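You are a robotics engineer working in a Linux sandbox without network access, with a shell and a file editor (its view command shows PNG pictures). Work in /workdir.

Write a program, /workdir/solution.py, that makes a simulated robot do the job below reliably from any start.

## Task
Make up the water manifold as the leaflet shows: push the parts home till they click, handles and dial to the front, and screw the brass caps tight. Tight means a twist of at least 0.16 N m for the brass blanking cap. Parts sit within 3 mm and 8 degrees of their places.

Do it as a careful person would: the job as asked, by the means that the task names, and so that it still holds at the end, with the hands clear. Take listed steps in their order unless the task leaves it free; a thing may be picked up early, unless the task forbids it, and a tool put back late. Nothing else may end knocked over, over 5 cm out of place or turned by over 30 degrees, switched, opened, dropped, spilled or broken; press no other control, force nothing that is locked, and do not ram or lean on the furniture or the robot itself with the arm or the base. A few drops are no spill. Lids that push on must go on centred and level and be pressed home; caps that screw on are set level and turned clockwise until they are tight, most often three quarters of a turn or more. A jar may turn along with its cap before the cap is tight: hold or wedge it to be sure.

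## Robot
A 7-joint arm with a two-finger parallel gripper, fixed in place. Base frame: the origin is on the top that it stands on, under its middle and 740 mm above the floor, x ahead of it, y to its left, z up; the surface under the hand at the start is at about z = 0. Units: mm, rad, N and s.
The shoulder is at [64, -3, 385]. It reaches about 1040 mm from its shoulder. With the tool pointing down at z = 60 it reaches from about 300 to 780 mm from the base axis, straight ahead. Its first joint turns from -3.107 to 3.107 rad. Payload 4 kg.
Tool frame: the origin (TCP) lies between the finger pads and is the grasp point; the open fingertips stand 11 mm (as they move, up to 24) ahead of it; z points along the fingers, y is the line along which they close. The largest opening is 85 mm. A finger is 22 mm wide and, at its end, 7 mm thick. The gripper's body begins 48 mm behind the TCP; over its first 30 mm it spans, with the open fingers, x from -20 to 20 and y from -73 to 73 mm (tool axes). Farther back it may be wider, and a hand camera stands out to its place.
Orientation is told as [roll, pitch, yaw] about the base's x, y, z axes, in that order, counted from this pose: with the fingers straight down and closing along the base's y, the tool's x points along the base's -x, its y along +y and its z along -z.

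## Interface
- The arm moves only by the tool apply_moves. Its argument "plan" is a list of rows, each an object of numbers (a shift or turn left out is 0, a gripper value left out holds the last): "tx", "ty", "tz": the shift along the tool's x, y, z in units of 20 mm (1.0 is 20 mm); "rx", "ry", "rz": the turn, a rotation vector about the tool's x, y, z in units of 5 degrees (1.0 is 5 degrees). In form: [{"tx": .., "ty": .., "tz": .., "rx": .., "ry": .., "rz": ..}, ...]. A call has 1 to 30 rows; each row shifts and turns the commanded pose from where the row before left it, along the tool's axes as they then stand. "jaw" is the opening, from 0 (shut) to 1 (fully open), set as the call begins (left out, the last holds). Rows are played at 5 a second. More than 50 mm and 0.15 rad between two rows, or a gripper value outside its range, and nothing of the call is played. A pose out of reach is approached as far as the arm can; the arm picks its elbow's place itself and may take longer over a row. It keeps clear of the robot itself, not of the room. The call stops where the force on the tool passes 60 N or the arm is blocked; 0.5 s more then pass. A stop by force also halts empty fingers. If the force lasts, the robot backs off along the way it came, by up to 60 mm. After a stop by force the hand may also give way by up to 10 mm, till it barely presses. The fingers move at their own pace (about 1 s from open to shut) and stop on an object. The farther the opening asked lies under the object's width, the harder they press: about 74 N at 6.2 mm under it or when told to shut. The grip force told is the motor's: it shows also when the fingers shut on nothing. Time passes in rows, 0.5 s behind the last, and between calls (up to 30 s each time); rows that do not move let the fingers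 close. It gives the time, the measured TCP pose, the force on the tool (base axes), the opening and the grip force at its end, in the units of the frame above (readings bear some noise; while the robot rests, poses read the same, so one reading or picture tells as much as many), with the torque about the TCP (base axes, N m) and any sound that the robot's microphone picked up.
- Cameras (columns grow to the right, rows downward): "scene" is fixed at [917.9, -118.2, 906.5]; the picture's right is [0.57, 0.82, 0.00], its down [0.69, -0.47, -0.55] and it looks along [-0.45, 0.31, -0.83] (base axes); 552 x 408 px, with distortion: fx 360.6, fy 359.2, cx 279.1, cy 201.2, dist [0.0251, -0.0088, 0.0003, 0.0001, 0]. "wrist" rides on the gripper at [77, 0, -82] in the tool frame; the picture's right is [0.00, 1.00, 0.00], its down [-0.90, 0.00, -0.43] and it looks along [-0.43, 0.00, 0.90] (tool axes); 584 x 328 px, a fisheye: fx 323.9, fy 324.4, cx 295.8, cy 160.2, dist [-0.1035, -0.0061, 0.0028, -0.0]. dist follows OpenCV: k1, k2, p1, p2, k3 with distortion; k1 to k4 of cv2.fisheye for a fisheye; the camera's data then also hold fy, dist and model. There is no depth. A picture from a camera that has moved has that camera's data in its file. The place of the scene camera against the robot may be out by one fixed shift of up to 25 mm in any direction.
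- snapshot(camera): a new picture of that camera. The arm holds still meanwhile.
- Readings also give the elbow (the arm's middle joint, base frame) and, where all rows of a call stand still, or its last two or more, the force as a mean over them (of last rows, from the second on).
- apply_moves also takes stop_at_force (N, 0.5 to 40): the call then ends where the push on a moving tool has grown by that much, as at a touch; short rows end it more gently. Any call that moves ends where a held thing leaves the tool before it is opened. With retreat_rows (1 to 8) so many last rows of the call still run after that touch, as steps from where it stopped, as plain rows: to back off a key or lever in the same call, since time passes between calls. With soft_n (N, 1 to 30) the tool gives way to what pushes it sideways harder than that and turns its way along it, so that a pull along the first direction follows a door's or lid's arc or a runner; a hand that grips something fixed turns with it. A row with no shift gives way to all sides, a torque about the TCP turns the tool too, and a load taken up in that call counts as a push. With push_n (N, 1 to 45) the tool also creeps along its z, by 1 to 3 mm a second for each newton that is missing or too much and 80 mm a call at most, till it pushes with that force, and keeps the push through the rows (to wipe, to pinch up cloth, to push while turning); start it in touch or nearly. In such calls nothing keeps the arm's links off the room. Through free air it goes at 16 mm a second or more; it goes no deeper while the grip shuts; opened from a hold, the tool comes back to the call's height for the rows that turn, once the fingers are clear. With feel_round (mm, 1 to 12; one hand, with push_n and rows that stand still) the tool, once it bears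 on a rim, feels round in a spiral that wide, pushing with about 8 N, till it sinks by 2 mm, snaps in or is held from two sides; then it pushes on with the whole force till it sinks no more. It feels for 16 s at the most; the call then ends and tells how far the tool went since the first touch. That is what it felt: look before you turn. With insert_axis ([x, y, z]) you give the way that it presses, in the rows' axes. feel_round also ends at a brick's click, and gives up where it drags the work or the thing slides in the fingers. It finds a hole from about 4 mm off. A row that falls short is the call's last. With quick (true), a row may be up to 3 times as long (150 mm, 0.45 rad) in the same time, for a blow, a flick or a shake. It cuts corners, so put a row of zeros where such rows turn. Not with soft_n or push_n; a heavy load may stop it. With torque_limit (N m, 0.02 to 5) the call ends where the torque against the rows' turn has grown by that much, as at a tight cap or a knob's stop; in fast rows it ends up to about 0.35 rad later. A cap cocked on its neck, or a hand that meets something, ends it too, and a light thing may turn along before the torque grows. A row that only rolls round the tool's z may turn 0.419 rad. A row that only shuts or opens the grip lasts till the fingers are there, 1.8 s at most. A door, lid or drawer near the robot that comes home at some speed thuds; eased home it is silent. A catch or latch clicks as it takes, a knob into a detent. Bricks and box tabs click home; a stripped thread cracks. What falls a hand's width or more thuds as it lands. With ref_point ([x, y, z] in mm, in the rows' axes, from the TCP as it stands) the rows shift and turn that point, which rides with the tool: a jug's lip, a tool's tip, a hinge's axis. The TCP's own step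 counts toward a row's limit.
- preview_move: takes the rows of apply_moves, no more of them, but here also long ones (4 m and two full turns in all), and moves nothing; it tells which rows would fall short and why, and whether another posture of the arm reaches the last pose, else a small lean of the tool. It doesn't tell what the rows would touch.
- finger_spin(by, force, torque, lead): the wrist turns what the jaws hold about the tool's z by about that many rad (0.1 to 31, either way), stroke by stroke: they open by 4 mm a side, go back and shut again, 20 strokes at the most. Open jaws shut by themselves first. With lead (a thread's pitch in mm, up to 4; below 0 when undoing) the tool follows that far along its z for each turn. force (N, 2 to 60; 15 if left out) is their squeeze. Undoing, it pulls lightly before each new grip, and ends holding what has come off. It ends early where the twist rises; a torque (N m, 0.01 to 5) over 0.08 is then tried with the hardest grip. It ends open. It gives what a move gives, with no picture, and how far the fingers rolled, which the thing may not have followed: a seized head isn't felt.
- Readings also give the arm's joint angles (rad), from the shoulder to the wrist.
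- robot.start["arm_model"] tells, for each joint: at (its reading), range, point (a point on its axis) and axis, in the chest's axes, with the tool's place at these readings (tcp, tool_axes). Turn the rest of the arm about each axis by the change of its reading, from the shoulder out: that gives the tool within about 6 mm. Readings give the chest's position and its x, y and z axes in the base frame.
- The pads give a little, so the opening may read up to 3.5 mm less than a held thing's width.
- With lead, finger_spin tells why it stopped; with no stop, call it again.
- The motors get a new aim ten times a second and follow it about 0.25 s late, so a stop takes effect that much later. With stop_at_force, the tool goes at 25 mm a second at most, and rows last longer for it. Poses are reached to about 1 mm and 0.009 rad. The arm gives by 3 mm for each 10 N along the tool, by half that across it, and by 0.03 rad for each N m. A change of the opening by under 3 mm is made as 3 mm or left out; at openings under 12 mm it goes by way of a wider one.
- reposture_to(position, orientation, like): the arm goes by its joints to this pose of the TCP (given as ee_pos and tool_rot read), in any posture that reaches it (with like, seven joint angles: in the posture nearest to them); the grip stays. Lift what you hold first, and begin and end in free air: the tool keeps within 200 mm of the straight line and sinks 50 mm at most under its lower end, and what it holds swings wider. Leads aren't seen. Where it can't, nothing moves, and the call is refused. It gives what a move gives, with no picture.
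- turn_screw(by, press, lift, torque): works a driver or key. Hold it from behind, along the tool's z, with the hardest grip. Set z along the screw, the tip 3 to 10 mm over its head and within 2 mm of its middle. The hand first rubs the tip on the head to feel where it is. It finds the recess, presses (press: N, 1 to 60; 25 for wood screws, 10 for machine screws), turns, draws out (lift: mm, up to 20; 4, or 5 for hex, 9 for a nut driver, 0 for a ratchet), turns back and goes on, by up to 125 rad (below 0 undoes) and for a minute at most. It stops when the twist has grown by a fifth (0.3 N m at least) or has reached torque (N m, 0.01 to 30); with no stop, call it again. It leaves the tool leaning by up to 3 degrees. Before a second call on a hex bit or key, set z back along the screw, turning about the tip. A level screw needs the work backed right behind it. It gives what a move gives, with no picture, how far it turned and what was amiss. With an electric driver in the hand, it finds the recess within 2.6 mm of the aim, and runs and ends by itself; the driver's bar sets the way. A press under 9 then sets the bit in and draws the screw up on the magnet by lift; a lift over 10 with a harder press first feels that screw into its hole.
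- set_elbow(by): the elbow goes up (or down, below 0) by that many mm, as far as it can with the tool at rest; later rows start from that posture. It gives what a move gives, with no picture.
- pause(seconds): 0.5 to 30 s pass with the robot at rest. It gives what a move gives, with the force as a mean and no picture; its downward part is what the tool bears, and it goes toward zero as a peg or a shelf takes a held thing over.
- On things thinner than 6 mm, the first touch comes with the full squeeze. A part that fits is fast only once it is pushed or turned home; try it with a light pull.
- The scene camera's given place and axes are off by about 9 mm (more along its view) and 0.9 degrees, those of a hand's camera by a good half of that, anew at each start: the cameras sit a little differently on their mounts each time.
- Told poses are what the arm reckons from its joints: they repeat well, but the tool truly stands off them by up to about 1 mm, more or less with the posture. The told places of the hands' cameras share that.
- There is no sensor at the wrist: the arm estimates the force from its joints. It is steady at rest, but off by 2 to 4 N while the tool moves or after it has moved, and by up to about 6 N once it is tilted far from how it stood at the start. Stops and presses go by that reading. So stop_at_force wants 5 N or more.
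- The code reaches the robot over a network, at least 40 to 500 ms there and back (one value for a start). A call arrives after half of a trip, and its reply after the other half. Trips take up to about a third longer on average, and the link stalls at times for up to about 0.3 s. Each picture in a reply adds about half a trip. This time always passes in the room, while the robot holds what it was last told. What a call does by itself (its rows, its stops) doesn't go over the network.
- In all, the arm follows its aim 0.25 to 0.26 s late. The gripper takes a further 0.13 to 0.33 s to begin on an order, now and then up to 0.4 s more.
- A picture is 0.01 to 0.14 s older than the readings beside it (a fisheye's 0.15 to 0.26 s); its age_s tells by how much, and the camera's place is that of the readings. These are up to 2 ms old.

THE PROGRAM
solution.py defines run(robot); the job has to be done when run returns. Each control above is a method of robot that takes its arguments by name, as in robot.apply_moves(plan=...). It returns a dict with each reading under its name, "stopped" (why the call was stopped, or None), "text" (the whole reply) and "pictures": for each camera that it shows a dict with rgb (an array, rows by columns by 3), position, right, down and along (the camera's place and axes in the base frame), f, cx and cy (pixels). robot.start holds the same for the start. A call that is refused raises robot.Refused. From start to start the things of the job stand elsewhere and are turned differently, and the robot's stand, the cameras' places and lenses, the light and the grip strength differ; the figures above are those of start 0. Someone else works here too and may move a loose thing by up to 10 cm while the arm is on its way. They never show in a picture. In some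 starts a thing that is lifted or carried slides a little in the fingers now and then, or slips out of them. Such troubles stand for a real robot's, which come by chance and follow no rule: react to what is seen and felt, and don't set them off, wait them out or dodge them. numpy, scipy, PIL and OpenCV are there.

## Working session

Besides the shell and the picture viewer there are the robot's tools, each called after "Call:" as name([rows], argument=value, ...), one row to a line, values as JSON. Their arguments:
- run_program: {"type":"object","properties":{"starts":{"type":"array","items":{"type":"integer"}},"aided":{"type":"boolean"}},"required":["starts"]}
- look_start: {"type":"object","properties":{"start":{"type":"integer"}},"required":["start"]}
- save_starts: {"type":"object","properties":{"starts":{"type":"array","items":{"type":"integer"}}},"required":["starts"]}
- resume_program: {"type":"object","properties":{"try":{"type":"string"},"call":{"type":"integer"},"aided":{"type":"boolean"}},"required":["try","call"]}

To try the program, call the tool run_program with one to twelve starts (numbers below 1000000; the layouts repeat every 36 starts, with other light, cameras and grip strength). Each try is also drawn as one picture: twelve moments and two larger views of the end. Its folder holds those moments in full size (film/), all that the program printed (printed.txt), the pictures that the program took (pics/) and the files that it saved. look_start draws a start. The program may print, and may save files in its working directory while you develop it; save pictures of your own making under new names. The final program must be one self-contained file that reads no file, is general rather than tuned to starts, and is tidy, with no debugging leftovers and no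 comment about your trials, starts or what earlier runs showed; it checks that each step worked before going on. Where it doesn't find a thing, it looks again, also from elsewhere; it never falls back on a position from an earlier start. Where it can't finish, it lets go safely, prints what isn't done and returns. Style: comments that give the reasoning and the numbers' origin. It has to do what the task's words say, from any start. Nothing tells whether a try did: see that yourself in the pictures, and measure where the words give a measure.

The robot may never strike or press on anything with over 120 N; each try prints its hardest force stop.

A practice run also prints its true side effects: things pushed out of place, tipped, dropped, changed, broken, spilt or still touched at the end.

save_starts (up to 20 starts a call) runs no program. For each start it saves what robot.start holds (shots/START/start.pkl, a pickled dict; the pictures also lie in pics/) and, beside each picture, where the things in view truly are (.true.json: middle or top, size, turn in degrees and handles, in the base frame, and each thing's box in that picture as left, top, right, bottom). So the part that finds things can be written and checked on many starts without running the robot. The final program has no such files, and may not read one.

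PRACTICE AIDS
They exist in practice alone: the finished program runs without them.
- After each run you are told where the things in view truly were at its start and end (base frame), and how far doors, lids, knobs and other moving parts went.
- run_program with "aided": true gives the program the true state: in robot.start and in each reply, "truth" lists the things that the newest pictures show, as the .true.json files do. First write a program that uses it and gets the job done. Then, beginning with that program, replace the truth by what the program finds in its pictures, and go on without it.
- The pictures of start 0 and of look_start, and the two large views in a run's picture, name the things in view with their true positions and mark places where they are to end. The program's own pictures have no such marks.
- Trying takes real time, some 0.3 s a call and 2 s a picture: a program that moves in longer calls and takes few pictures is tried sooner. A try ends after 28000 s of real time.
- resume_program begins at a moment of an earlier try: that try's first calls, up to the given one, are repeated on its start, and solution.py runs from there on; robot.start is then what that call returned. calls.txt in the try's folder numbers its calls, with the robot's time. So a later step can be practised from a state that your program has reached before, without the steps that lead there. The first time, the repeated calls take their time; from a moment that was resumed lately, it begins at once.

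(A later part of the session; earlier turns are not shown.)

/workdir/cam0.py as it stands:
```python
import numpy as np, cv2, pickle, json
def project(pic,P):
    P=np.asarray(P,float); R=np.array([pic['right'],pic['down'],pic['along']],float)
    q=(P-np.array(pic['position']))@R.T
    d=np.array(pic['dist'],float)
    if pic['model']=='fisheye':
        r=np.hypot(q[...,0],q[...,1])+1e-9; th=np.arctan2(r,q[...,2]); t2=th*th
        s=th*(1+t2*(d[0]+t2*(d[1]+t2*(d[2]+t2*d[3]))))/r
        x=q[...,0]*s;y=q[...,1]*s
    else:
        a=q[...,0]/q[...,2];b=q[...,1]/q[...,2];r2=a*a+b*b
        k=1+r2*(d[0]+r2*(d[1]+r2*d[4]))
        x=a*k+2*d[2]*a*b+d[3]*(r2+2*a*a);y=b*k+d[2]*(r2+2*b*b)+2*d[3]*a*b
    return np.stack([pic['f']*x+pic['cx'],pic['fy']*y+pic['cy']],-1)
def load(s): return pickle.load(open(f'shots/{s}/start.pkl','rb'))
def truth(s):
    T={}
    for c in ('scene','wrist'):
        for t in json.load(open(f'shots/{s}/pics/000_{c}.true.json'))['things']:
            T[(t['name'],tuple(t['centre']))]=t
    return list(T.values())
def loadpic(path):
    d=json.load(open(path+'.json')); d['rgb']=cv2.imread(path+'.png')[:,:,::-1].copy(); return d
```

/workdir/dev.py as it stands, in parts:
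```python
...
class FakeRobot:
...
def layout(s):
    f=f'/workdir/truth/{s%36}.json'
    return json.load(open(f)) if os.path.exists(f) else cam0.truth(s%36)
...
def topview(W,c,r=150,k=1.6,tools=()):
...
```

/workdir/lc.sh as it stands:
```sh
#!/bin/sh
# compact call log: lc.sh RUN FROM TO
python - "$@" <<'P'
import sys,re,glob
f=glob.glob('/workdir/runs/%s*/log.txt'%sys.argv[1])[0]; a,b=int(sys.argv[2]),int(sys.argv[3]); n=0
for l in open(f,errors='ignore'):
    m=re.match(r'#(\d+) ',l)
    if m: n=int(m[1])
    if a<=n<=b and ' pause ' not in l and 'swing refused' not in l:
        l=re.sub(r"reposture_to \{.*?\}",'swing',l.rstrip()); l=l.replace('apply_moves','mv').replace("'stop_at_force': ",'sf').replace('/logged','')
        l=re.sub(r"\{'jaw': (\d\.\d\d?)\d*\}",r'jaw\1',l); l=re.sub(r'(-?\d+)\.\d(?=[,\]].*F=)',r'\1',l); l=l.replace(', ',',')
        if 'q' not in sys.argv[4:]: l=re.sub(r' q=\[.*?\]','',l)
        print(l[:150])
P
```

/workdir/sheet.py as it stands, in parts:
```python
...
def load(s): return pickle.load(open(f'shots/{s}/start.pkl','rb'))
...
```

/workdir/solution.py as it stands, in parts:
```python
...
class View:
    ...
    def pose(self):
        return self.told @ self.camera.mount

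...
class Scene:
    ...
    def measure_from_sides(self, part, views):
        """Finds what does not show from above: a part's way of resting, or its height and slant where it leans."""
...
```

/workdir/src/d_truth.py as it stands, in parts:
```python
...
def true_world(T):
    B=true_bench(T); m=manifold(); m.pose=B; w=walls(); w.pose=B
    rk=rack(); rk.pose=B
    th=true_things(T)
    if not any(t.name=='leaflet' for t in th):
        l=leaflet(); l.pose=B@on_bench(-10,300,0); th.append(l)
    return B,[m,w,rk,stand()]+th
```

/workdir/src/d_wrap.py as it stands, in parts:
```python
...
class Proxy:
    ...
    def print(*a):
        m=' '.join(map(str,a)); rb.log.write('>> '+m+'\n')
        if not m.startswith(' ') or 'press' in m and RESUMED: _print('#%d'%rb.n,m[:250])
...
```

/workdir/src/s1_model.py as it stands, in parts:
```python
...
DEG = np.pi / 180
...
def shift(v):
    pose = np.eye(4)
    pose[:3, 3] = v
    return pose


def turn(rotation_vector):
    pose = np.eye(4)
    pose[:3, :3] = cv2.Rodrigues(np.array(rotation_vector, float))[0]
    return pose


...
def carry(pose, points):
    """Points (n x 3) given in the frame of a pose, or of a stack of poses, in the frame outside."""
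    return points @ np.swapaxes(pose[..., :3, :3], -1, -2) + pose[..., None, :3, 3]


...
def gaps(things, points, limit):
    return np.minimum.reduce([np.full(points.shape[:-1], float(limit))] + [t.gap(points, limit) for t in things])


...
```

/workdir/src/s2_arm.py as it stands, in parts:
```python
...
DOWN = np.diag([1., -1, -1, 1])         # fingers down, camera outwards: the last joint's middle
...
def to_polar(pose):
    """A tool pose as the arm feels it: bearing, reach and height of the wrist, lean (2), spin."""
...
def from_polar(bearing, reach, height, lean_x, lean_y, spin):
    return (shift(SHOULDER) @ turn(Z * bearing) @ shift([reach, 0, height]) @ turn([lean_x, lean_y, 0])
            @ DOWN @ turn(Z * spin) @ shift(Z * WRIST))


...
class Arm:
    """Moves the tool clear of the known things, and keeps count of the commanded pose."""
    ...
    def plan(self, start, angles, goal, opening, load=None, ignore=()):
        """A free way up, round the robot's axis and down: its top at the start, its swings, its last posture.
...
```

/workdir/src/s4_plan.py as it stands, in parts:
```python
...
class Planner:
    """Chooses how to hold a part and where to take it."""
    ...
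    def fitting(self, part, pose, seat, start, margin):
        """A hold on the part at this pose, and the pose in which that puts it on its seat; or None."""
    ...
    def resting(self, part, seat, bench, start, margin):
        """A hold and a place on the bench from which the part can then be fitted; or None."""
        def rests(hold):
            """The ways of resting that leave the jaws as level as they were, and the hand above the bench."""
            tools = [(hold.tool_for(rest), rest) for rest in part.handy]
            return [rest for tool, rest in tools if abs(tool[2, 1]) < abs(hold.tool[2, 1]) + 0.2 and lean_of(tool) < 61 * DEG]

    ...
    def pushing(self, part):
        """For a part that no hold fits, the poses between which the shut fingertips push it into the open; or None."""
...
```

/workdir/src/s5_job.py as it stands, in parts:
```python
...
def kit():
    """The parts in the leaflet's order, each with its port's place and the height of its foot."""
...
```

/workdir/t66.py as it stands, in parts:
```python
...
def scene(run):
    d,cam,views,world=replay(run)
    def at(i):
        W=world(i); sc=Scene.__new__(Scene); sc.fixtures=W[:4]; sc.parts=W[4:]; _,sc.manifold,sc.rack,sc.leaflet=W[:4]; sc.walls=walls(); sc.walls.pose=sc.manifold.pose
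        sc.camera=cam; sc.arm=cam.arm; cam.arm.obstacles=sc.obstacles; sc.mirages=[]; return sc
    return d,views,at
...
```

Call:
run_program(starts=[38,41,44,47,53,65,68,37,40,43,46,49], aided=true)

```text
start 38: the program ran to its end; ended at 4792 s after 2445 calls; force stops 0; side effects: none; picture: runs/058_start38/film.png
truly, at the start (base frame, mm): long copper pipe middle [298.0, 620.0, 54.0], turned -90.0 degrees; short copper pipe middle [298.0, 476.0, 39.0], turned -90.0 degrees; long copper pipe middle [298.0, 572.0, 54.0], turned -90.0 degrees; short copper pipe middle [298.0, 524.0, 39.0], turned -90.0 degrees; blue service valve middle [42.0, 351.0, 14.0], turned -177.0 degrees; red service valve middle [390.0, -199.0, 14.0], turned -84.0 degrees; green service valve middle [417.0, 80.0, 14.0], turned 122.0 degrees; brass blanking cap middle [242.0, 75.0, 9.0], turned -67.0 degrees; brass blanking cap middle [200.0, -87.0, 9.0], turned -124.0 degrees; brass blanking cap middle [361.0, -120.0, 9.0], turned 114.0 degrees; straight coupler middle [363.0, 267.0, 13.0], turned 151.0 degrees; test gauge middle [360.0, 453.0, 12.0], turned -12.0 degrees; manifold leaflet middle [533.0, 357.0, 133.0], turned -97.0 degrees
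truly, at the end (base frame, mm): long copper pipe middle [213.0, 247.0, 97.0], turned -104.0 degrees; long copper pipe middle [213.0, 379.0, 97.0], turned -96.0 degrees; short copper pipe middle [213.0, 181.0, 82.0], turned -125.0 degrees; blue service valve middle [206.0, 379.0, 153.0], turned -90.0 degrees; red service valve middle [206.0, 313.0, 123.0], turned -90.0 degrees; green service valve middle [206.0, 247.0, 153.0], turned -90.0 degrees; brass blanking cap middle [242.0, 75.0, 9.0], turned -67.0 degrees; brass blanking cap middle [200.0, -87.0, 9.0], turned -124.0 degrees; brass blanking cap middle [361.0, -120.0, 9.0], turned 114.0 degrees; test gauge middle [361.0, 456.0, 12.0], turned -8.0 degrees
#775 trouble: not to be seen: coupler
#1075 trouble: not to be seen: coupler
#1276 trouble: not to be seen: gauge
#1735 trouble: a close look does not bear out the coupler
#1855 trouble: a close look does not bear out the coupler
#2111 trouble: not to be seen: coupler
#2445 trouble: a close look does not bear out the coupler
#2445 not done: coupler, cap, cap, cap, gauge

start 41: the program did not end by itself; ended at 182 s after 99 calls; force stops 0; side effects: none; picture: runs/058_start41/film.png
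truly, at the start (base frame, mm): long copper pipe middle [298.0, 20.0, 54.0], turned -90.0 degrees; short copper pipe middle [298.0, -124.0, 39.0], turned -90.0 degrees; long copper pipe middle [298.0, -28.0, 54.0], turned -90.0 degrees; short copper pipe middle [298.0, -76.0, 39.0], turned -90.0 degrees; blue service valve middle [76.0, -340.0, 14.0], turned -13.0 degrees; red service valve middle [84.0, -565.0, 14.0], turned -72.0 degrees; green service valve middle [102.0, -464.0, 14.0], turned -168.0 degrees; brass blanking cap middle [247.0, -565.0, 9.0], turned -121.0 degrees; brass blanking cap middle [320.0, -628.0, 9.0], turned -62.0 degrees; brass blanking cap middle [355.0, -736.0, 9.0], turned -104.0 degrees; straight coupler middle [342.0, -91.0, 13.0], turned -15.0 degrees; test gauge middle [471.0, -41.0, 12.0], turned -40.0 degrees; manifold leaflet middle [501.0, -344.0, 133.0], turned -87.0 degrees
truly, at the end (base frame, mm): long copper pipe middle [298.0, 20.0, 54.0], turned -90.0 degrees; short copper pipe middle [298.0, -124.0, 39.0], turned -90.0 degrees; long copper pipe middle [104.0, -103.0, 7.0], turned 11.0 degrees; short copper pipe middle [298.0, -76.0, 39.0], turned -90.0 degrees; blue service valve middle [76.0, -340.0, 14.0], turned -13.0 degrees; red service valve middle [84.0, -565.0, 14.0], turned -72.0 degrees; green service valve middle [102.0, -464.0, 14.0], turned -168.0 degrees; brass blanking cap middle [247.0, -565.0, 9.0], turned -121.0 degrees; brass blanking cap middle [320.0, -628.0, 9.0], turned -62.0 degrees; brass blanking cap middle [355.0, -736.0, 9.0], turned -104.0 degrees; straight coupler middle [342.0, -91.0, 13.0], turned -15.0 degrees; test gauge middle [471.0, -41.0, 12.0], turned -40.0 degrees

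start 44: the program ran to its end; ended at 1754 s after 828 calls; force stops 0; side effects: none; picture: runs/058_start44/film.png
truly, at the start (base frame, mm): long copper pipe middle [267.0, 154.0, 54.0], turned -45.0 degrees; short copper pipe middle [369.0, 52.0, 39.0], turned -45.0 degrees; long copper pipe middle [301.0, 120.0, 54.0], turned -45.0 degrees; short copper pipe middle [335.0, 86.0, 39.0], turned -45.0 degrees; blue service valve middle [485.0, -312.0, 14.0], turned 11.0 degrees; red service valve middle [590.0, -370.0, 14.0], turned 48.0 degrees; green service valve middle [614.0, -289.0, 14.0], turned -118.0 degrees; brass blanking cap middle [611.0, -174.0, 9.0], turned -41.0 degrees; brass blanking cap middle [755.0, -276.0, 9.0], turned 141.0 degrees; brass blanking cap middle [803.0, -313.0, 9.0], turned 92.0 degrees; straight coupler middle [196.0, -181.0, 13.0], turned -80.0 degrees; test gauge middle [280.0, 32.0, 12.0], turned 155.0 degrees; manifold leaflet middle [684.0, 31.0, 133.0], turned -26.0 degrees
truly, at the end (base frame, mm): 
#548 trouble: the coupler is no longer where it was
#739 trouble: the jaws closed to 53 mm, which is not the gauge
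#828 DONE t=1754 cpu=301 pics=104

start 47: the program ran to its end; ended at 1961 s after 980 calls; force stops 0; side effects: none; picture: runs/058_start47/film.png
truly, at the start (base frame, mm): long copper pipe middle [80.0, 298.0, 54.0], turned 0.0 degrees; short copper pipe middle [224.0, 298.0, 39.0], turned 0.0 degrees; long copper pipe middle [128.0, 298.0, 54.0], turned 0.0 degrees; short copper pipe middle [176.0, 298.0, 39.0], turned 0.0 degrees; blue service valve middle [544.0, 47.0, 14.0], turned 101.0 degrees; red service valve middle [763.0, 113.0, 14.0], turned -41.0 degrees; green service valve middle [785.0, 337.0, 14.0], turned -27.0 degrees; brass blanking cap middle [611.0, 156.0, 9.0], turned -96.0 degrees; brass blanking cap middle [734.0, 208.0, 9.0], turned -8.0 degrees; brass blanking cap middle [814.0, 222.0, 9.0], turned -18.0 degrees; straight coupler middle [180.0, 364.0, 13.0], turned 65.0 degrees; test gauge middle [336.0, 114.0, 16.0], turned 3.0 degrees; manifold leaflet middle [461.0, 504.0, 133.0], turned 19.0 degrees
truly, at the end (base frame, mm): long copper pipe middle [453.0, 213.0, 97.0], turned 60.0 degrees; long copper pipe middle [321.0, 213.0, 97.0], turned -69.0 degrees; short copper pipe middle [387.0, 213.0, 82.0], turned -42.0 degrees; blue service valve middle [321.0, 206.0, 153.0], turned 0.0 degrees; red service valve middle [387.0, 206.0, 123.0], turned 1.0 degrees; green service valve middle [453.0, 206.0, 153.0], turned 0.0 degrees; brass blanking cap middle [387.0, 213.0, 161.0], turned -76.0 degrees; brass blanking cap middle [321.0, 213.0, 191.0], turned 16.0 degrees; brass blanking cap middle [453.0, 213.0, 191.0], turned 137.0 degrees; straight coupler middle [519.0, 213.0, 117.0], turned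 -85.0 degrees; test gauge middle [519.0, 213.0, 167.0], turned 1.0 degrees; manifold leaflet middle [461.0, 504.0, 133.0], turned 18.0 degrees
#142 trouble: stopped in row 6: the held thing left the tool; the commanded pose is now the measured one
#733 trouble: the held thing left the tool; the commanded pose is now the measured one
#907 trouble: stopped in row 6: the held thing left the tool; the commanded pose is now the measured one
#980 DONE t=1961 cpu=319 pics=137

start 53: the program ran to its end; ended at 2458 s after 1190 calls; force stops 0; side effects: none; picture: runs/058_start53/film.png
truly, at the start (base frame, mm): long copper pipe middle [130.0, 248.0, 54.0], turned 0.0 degrees; short copper pipe middle [274.0, 248.0, 39.0], turned 0.0 degrees; long copper pipe middle [178.0, 248.0, 54.0], turned 0.0 degrees; short copper pipe middle [226.0, 248.0, 39.0], turned 0.0 degrees; blue service valve middle [565.0, 68.0, 14.0], turned -179.0 degrees; red service valve middle [781.0, 295.0, 14.0], turned 171.0 degrees; green service valve middle [487.0, 269.0, 14.0], turned -83.0 degrees; brass blanking cap middle [626.0, 252.0, 9.0], turned 122.0 degrees; brass blanking cap middle [773.0, 137.0, 9.0], turned -9.0 degrees; brass blanking cap middle [809.0, 219.0, 9.0], turned 118.0 degrees; straight coupler middle [68.0, 440.0, 13.0], turned 159.0 degrees; test gauge middle [159.0, 347.0, 12.0], turned 140.0 degrees
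truly, at the end (base frame, mm): long copper pipe middle [503.0, 163.0, 97.0], turned -61.0 degrees; short copper pipe middle [569.0, 163.0, 82.0], turned -30.0 degrees; long copper pipe middle [371.0, 163.0, 97.0], turned 72.0 degrees; short copper pipe middle [437.0, 163.0, 82.0], turned -161.0 degrees; blue service valve middle [371.0, 156.0, 153.0], turned 0.0 degrees; red service valve middle [437.0, 156.0, 123.0], turned 0.0 degrees; green service valve middle [503.0, 156.0, 153.0], turned 1.0 degrees; brass blanking cap middle [503.0, 163.0, 191.0], turned 17.0 degrees; brass blanking cap middle [437.0, 163.0, 161.0], turned 16.0 degrees; brass blanking cap middle [371.0, 163.0, 191.0], turned 44.0 degrees; straight coupler middle [569.0, 163.0, 117.0], turned 62.0 degrees; test gauge middle [569.0, 163.0, 167.0], turned 0.0 degrees; manifold leaflet middle [569.0, 473.0, 133.0], turned 3.0 degrees
#105 trouble: the held thing left the tool; the commanded pose is now the measured one
#136 trouble: the long pipe is no longer where it was
#369 trouble: the held thing left the tool; the commanded pose is now the measured one
#492 trouble: stopped in row 6: the held thing left the tool; the commanded pose is now the measured one
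#521 trouble: the held thing left the tool; the commanded pose is now the measured one
#957 trouble: the held thing left the tool; the commanded pose is now the measured one
#1051 trouble: the held thing left the tool; the commanded pose is now the measured one
#1126 trouble: the held thing left the tool; the commanded pose is now the measured one
#1190 DONE t=2458 cpu=440 pics=173

start 65: the program ran to its end; ended at 1679 s after 763 calls; force stops 0; side effects: none; picture: runs/058_start65/film.png
truly, at the start (base frame, mm): long copper pipe middle [720.0, 298.0, 54.0], turned -135.0 degrees; short copper pipe middle [618.0, 197.0, 39.0], turned -135.0 degrees; long copper pipe middle [686.0, 264.0, 54.0], turned -135.0 degrees; short copper pipe middle [652.0, 231.0, 39.0], turned -135.0 degrees; blue service valve middle [305.0, 186.0, 14.0], turned 81.0 degrees; red service valve middle [241.0, 95.0, 14.0], turned 56.0 degrees; green service valve middle [364.0, -73.0, 14.0], turned -157.0 degrees; brass blanking cap middle [222.0, -95.0, 9.0], turned -147.0 degrees; brass blanking cap middle [238.0, -173.0, 9.0], turned 49.0 degrees; brass blanking cap middle [234.0, -306.0, 9.0], turned -156.0 degrees; straight coupler middle [615.0, 123.0, 13.0], turned -63.0 degrees; test gauge middle [761.0, 188.0, 12.0], turned 91.0 degrees; manifold leaflet middle [620.0, -126.0, 133.0], turned -131.0 degrees
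truly, at the end (base frame, mm): long copper pipe middle [489.0, 188.0, 97.0], turned -41.0 degrees; short copper pipe middle [443.0, 141.0, 82.0], turned -123.0 degrees; long copper pipe middle [396.0, 95.0, 97.0], turned -131.0 degrees; short copper pipe middle [349.0, 48.0, 82.0], turned -150.0 degrees; blue service valve middle [484.0, 193.0, 153.0], turned -134.0 degrees; red service valve middle [438.0, 146.0, 123.0], turned -135.0 degrees; green service valve middle [391.0, 100.0, 153.0], turned -136.0 degrees; brass blanking cap middle [489.0, 188.0, 191.0], turned -137.0 degrees; brass blanking cap middle [443.0, 141.0, 161.0], turned 107.0 degrees; brass blanking cap middle [396.0, 95.0, 191.0], turned -126.0 degrees; straight coupler middle [349.0, 48.0, 117.0], turned -42.0 degrees; test gauge middle [349.0, 48.0, 167.0], turned -135.0 degrees; manifold leaflet middle [620.0, -126.0, 133.0], turned -131.0 degrees
#763 DONE t=1679 cpu=203 pics=96

start 68: the program ran to its end; ended at 1025 s after 435 calls; force stops 0; side effects: none; picture: runs/058_start68/film.png
truly, at the start (base frame, mm): long copper pipe middle [298.0, 20.0, 54.0], turned -90.0 degrees; short copper pipe middle [298.0, -124.0, 39.0], turned -90.0 degrees; long copper pipe middle [298.0, -28.0, 54.0], turned -90.0 degrees; short copper pipe middle [298.0, -76.0, 39.0], turned -90.0 degrees; blue service valve middle [198.0, -547.0, 14.0], turned 143.0 degrees; red service valve middle [60.0, -464.0, 14.0], turned 29.0 degrees; green service valve middle [64.0, -636.0, 14.0], turned -38.0 degrees; brass blanking cap middle [300.0, -531.0, 9.0], turned -58.0 degrees; brass blanking cap middle [292.0, -640.0, 9.0], turned 49.0 degrees; brass blanking cap middle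 [155.0, -702.0, 9.0], turned 83.0 degrees; straight coupler middle [314.0, -301.0, 13.0], turned -156.0 degrees; test gauge middle [425.0, -38.0, 12.0], turned 126.0 degrees; manifold leaflet middle [493.0, -382.0, 133.0], turned -98.0 degrees
truly, at the end (base frame, mm): 
#378 trouble: the held thing left the tool; the commanded pose is now the measured one
#414 trouble: the hand finds no hold on the short pipe
#418 trouble: the hand finds no hold on the short pipe
#422 trouble: the hand finds no hold on the short pipe
#426 trouble: the hand finds no hold on the short pipe
#430 trouble: the hand finds no hold on the short pipe
#434 trouble: the hand finds no hold on the short pipe
#435 not done: short pipe, blue valve, red valve, green valve, coupler, cap, cap, cap, gauge

start 37: the program ran to its end; ended at 1882 s after 827 calls; force stops 0; side effects: none; picture: runs/058_start37/film.png
truly, at the start (base frame, mm): long copper pipe middle [649.0, 228.0, 54.0], turned -135.0 degrees; short copper pipe middle [547.0, 126.0, 39.0], turned -135.0 degrees; long copper pipe middle [615.0, 194.0, 54.0], turned -135.0 degrees; short copper pipe middle [581.0, 160.0, 39.0], turned -135.0 degrees; blue service valve middle [215.0, 39.0, 14.0], turned 169.0 degrees; red service valve middle [227.0, -255.0, 14.0], turned 114.0 degrees; green service valve middle [307.0, 194.0, 14.0], turned -91.0 degrees; brass blanking cap middle [162.0, -110.0, 9.0], turned -170.0 degrees; brass blanking cap middle [87.0, -145.0, 9.0], turned 35.0 degrees; straight coupler middle [497.0, 23.0, 13.0], turned -19.0 degrees; test gauge middle [746.0, 147.0, 12.0], turned -7.0 degrees
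truly, at the end (base frame, mm): long copper pipe middle [419.0, 117.0, 97.0], turned -149.0 degrees; short copper pipe middle [372.0, 71.0, 82.0], turned -135.0 degrees; long copper pipe middle [325.0, 24.0, 97.0], turned 72.0 degrees; blue service valve middle [414.0, 122.0, 153.0], turned -136.0 degrees; red service valve middle [367.0, 76.0, 123.0], turned -136.0 degrees; green service valve middle [321.0, 29.0, 153.0], turned -136.0 degrees; brass blanking cap middle [372.0, 71.0, 161.0], turned -108.0 degrees; brass blanking cap middle [419.0, 117.0, 191.0], turned 54.0 degrees; brass blanking cap middle [175.0, -270.0, 9.0], turned 29.0 degrees; straight coupler middle [279.0, -23.0, 117.0], turned 1.0 degrees; test gauge middle [746.0, 147.0, 12.0], turned -7.0 degrees
#737 trouble: out of reach
#752 trouble: out of reach
#767 trouble: out of reach
#782 trouble: out of reach
#797 trouble: out of reach
#812 trouble: out of reach
#827 trouble: out of reach
#827 not done: cap, gauge

start 40: the program ran to its end; ended at 1433 s after 668 calls; force stops 0; side effects: none; picture: runs/058_start40/film.png
truly, at the start (base frame, mm): long copper pipe middle [80.0, 298.0, 54.0], turned 0.0 degrees; short copper pipe middle [224.0, 298.0, 39.0], turned 0.0 degrees; long copper pipe middle [128.0, 298.0, 54.0], turned 0.0 degrees; short copper pipe middle [176.0, 298.0, 39.0], turned 0.0 degrees; blue service valve middle [524.0, 67.0, 14.0], turned 168.0 degrees; red service valve middle [801.0, 359.0, 14.0], turned -116.0 degrees; green service valve middle [795.0, 20.0, 14.0], turned -170.0 degrees; brass blanking cap middle [637.0, 198.0, 9.0], turned -156.0 degrees; brass blanking cap middle [641.0, 353.0, 9.0], turned 0.0 degrees; brass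 blanking cap middle [785.0, 165.0, 9.0], turned -20.0 degrees; straight coupler middle [394.0, 6.0, 13.0], turned 78.0 degrees; test gauge middle [-3.0, 332.0, 48.0], turned -50.0 degrees
truly, at the end (base frame, mm): long copper pipe middle [453.0, 213.0, 97.0], turned -33.0 degrees; long copper pipe middle [321.0, 213.0, 97.0], turned -64.0 degrees; short copper pipe middle [387.0, 213.0, 82.0], turned -43.0 degrees; blue service valve middle [582.0, 10.0, 24.0], turned -176.0 degrees; red service valve middle [801.0, 359.0, 14.0], turned -116.0 degrees; green service valve middle [795.0, 20.0, 14.0], turned -170.0 degrees; brass blanking cap middle [637.0, 198.0, 9.0], turned -156.0 degrees; brass blanking cap middle [641.0, 353.0, 9.0], turned 0.0 degrees; brass blanking cap middle [785.0, 165.0, 9.0], turned -20.0 degrees; straight coupler middle [394.0, 6.0, 13.0], turned 78.0 degrees; test gauge middle [-3.0, 332.0, 48.0], turned -50.0 degrees; manifold leaflet middle [382.0, 464.0, 133.0], turned 9.0 degrees
#73 trouble: stopped in row 6: the held thing left the tool; the commanded pose is now the measured one
#104 trouble: the long pipe is caught
#105 trouble: stopped in row 2: the held thing left the tool; the commanded pose is now the measured one
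#129 trouble: stopped in row 2: the held thing left the tool; the commanded pose is now the measured one
#357 trouble: the jaws closed to 32 mm, which is not the blue valve
#419 trouble: the jaws closed to 32 mm, which is not the blue valve
#539 trouble: the jaws closed to 32 mm, which is not the blue valve
#571 trouble: the jaws closed to 32 mm, which is not the blue valve
#603 trouble: the jaws closed to 32 mm, which is not the blue valve
#635 trouble: the jaws closed to 32 mm, which is not the blue valve
#667 trouble: the jaws closed to 32 mm, which is not the blue valve
#668 not done: blue valve, red valve, green valve, coupler, cap, cap, cap, gauge

start 43: the program ran to its end; ended at 2194 s after 1032 calls; force stops 0; side effects: none; picture: runs/058_start43/film.png
truly, at the start (base frame, mm): long copper pipe middle [80.0, 298.0, 54.0], turned 0.0 degrees; short copper pipe middle [224.0, 298.0, 39.0], turned 0.0 degrees; long copper pipe middle [128.0, 298.0, 54.0], turned 0.0 degrees; short copper pipe middle [176.0, 298.0, 39.0], turned 0.0 degrees; blue service valve middle [389.0, 84.0, 14.0], turned 102.0 degrees; red service valve middle [575.0, 131.0, 14.0], turned -107.0 degrees; green service valve middle [499.0, 55.0, 14.0], turned -1.0 degrees; brass blanking cap middle [607.0, 338.0, 9.0], turned -166.0 degrees; brass blanking cap middle [782.0, 285.0, 9.0], turned 27.0 degrees; brass blanking cap middle [802.0, 161.0, 9.0], turned 66.0 degrees; straight coupler middle [260.0, 140.0, 13.0], turned 71.0 degrees; test gauge middle [357.0, 337.0, 12.0], turned 26.0 degrees; manifold leaflet middle [385.0, 520.0, 133.0], turned 0.0 degrees
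truly, at the end (base frame, mm): long copper pipe middle [321.0, 213.0, 97.0], turned 117.0 degrees; long copper pipe middle [453.0, 213.0, 97.0], turned -50.0 degrees; short copper pipe middle [387.0, 213.0, 82.0], turned -87.0 degrees; blue service valve middle [321.0, 206.0, 153.0], turned 2.0 degrees; red service valve middle [387.0, 206.0, 123.0], turned 0.0 degrees; green service valve middle [453.0, 206.0, 153.0], turned 1.0 degrees; brass blanking cap middle [387.0, 213.0, 161.0], turned 104.0 degrees; brass blanking cap middle [453.0, 213.0, 191.0], turned 84.0 degrees; straight coupler middle [519.0, 213.0, 117.0], turned -52.0 degrees; test gauge middle [519.0, 213.0, 167.0], turned -1.0 degrees; manifold leaflet middle [385.0, 520.0, 133.0], turned 0.0 degrees
#588 trouble: the coupler is no longer where it was
#607 trouble: the coupler is no longer where it was
#667 trouble: out of reach
#858 trouble: the held thing left the tool; the commanded pose is now the measured one
#1032 DONE t=2193 cpu=414 pics=155

start 46: the program ran to its end; ended at 1662 s after 802 calls; force stops 0; side effects: none; picture: runs/058_start46/film.png
truly, at the start (base frame, mm): long copper pipe middle [649.0, 228.0, 54.0], turned -135.0 degrees; short copper pipe middle [547.0, 126.0, 39.0], turned -135.0 degrees; long copper pipe middle [615.0, 194.0, 54.0], turned -135.0 degrees; short copper pipe middle [581.0, 160.0, 39.0], turned -135.0 degrees; blue service valve middle [219.0, -350.0, 14.0], turned -103.0 degrees; red service valve middle [-83.0, -185.0, 14.0], turned -155.0 degrees; green service valve middle [410.0, -20.0, 14.0], turned -132.0 degrees; brass blanking cap middle [209.0, -133.0, 9.0], turned -180.0 degrees; brass blanking cap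 middle [299.0, -208.0, 9.0], turned -126.0 degrees; straight coupler middle [534.0, 36.0, 13.0], turned -95.0 degrees; test gauge middle [745.0, 84.0, 12.0], turned 108.0 degrees; manifold leaflet middle [529.0, -227.0, 133.0], turned -128.0 degrees
truly, at the end (base frame, mm): long copper pipe middle [419.0, 117.0, 97.0], turned -149.0 degrees; long copper pipe middle [325.0, 24.0, 97.0], turned -145.0 degrees; blue service valve middle [414.0, 122.0, 153.0], turned -135.0 degrees; red service valve middle [367.0, 75.0, 123.0], turned -134.0 degrees; green service valve middle [321.0, 29.0, 153.0], turned -136.0 degrees; brass blanking cap middle [419.0, 117.0, 191.0], turned -116.0 degrees; brass blanking cap middle [372.0, 71.0, 161.0], turned -64.0 degrees; brass blanking cap middle [325.0, 24.0, 191.0], turned -133.0 degrees; straight coupler middle [279.0, -23.0, 117.0], turned -76.0 degrees; test gauge middle [279.0, -23.0, 167.0], turned -134.0 degrees; manifold leaflet middle [530.0, -227.0, 133.0], turned -128.0 degrees
#395 trouble: stopped in row 6: the held thing left the tool; the commanded pose is now the measured one
#802 DONE t=1662 cpu=341 pics=112

start 49: the program did not end by itself; ended at 174 s after 65 calls; force stops 0; side effects: none; picture: runs/058_start49/film.png
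truly, at the start (base frame, mm): long copper pipe middle [80.0, 298.0, 54.0], turned 0.0 degrees; short copper pipe middle [224.0, 298.0, 39.0], turned 0.0 degrees; long copper pipe middle [128.0, 298.0, 54.0], turned 0.0 degrees; short copper pipe middle [176.0, 298.0, 39.0], turned 0.0 degrees; blue service valve middle [444.0, 18.0, 14.0], turned -127.0 degrees; red service valve middle [848.0, 178.0, 14.0], turned 126.0 degrees; green service valve middle [593.0, -18.0, 14.0], turned 152.0 degrees; brass blanking cap middle [610.0, 161.0, 9.0], turned 58.0 degrees; brass blanking cap middle [681.0, 169.0, 9.0], turned 90.0 degrees; brass blanking cap middle [838.0, 330.0, 9.0], turned -11.0 degrees; straight coupler middle [477.0, 97.0, 13.0], turned -126.0 degrees; test gauge middle [326.0, 95.0, 12.0], turned -119.0 degrees; manifold leaflet middle [434.0, 499.0, 133.0], turned -4.0 degrees
truly, at the end (base frame, mm): long copper pipe middle [80.0, 298.0, 54.0], turned 0.0 degrees; short copper pipe middle [224.0, 298.0, 39.0], turned 0.0 degrees; long copper pipe middle [236.0, 124.0, 8.0], turned 93.0 degrees; short copper pipe middle [176.0, 298.0, 39.0], turned 0.0 degrees; blue service valve middle [444.0, 18.0, 14.0], turned -127.0 degrees; red service valve middle [848.0, 178.0, 14.0], turned 126.0 degrees; green service valve middle [593.0, -18.0, 14.0], turned 152.0 degrees; brass blanking cap middle [610.0, 161.0, 9.0], turned 58.0 degrees; brass blanking cap middle [681.0, 169.0, 9.0], turned 90.0 degrees; brass blanking cap middle [838.0, 330.0, 9.0], turned -11.0 degrees; straight coupler middle [477.0, 97.0, 13.0], turned -126.0 degrees; test gauge middle [326.0, 95.0, 12.0], turned -119.0 degrees; manifold leaflet middle [434.0, 499.0, 133.0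], turned -4.0 degrees
```

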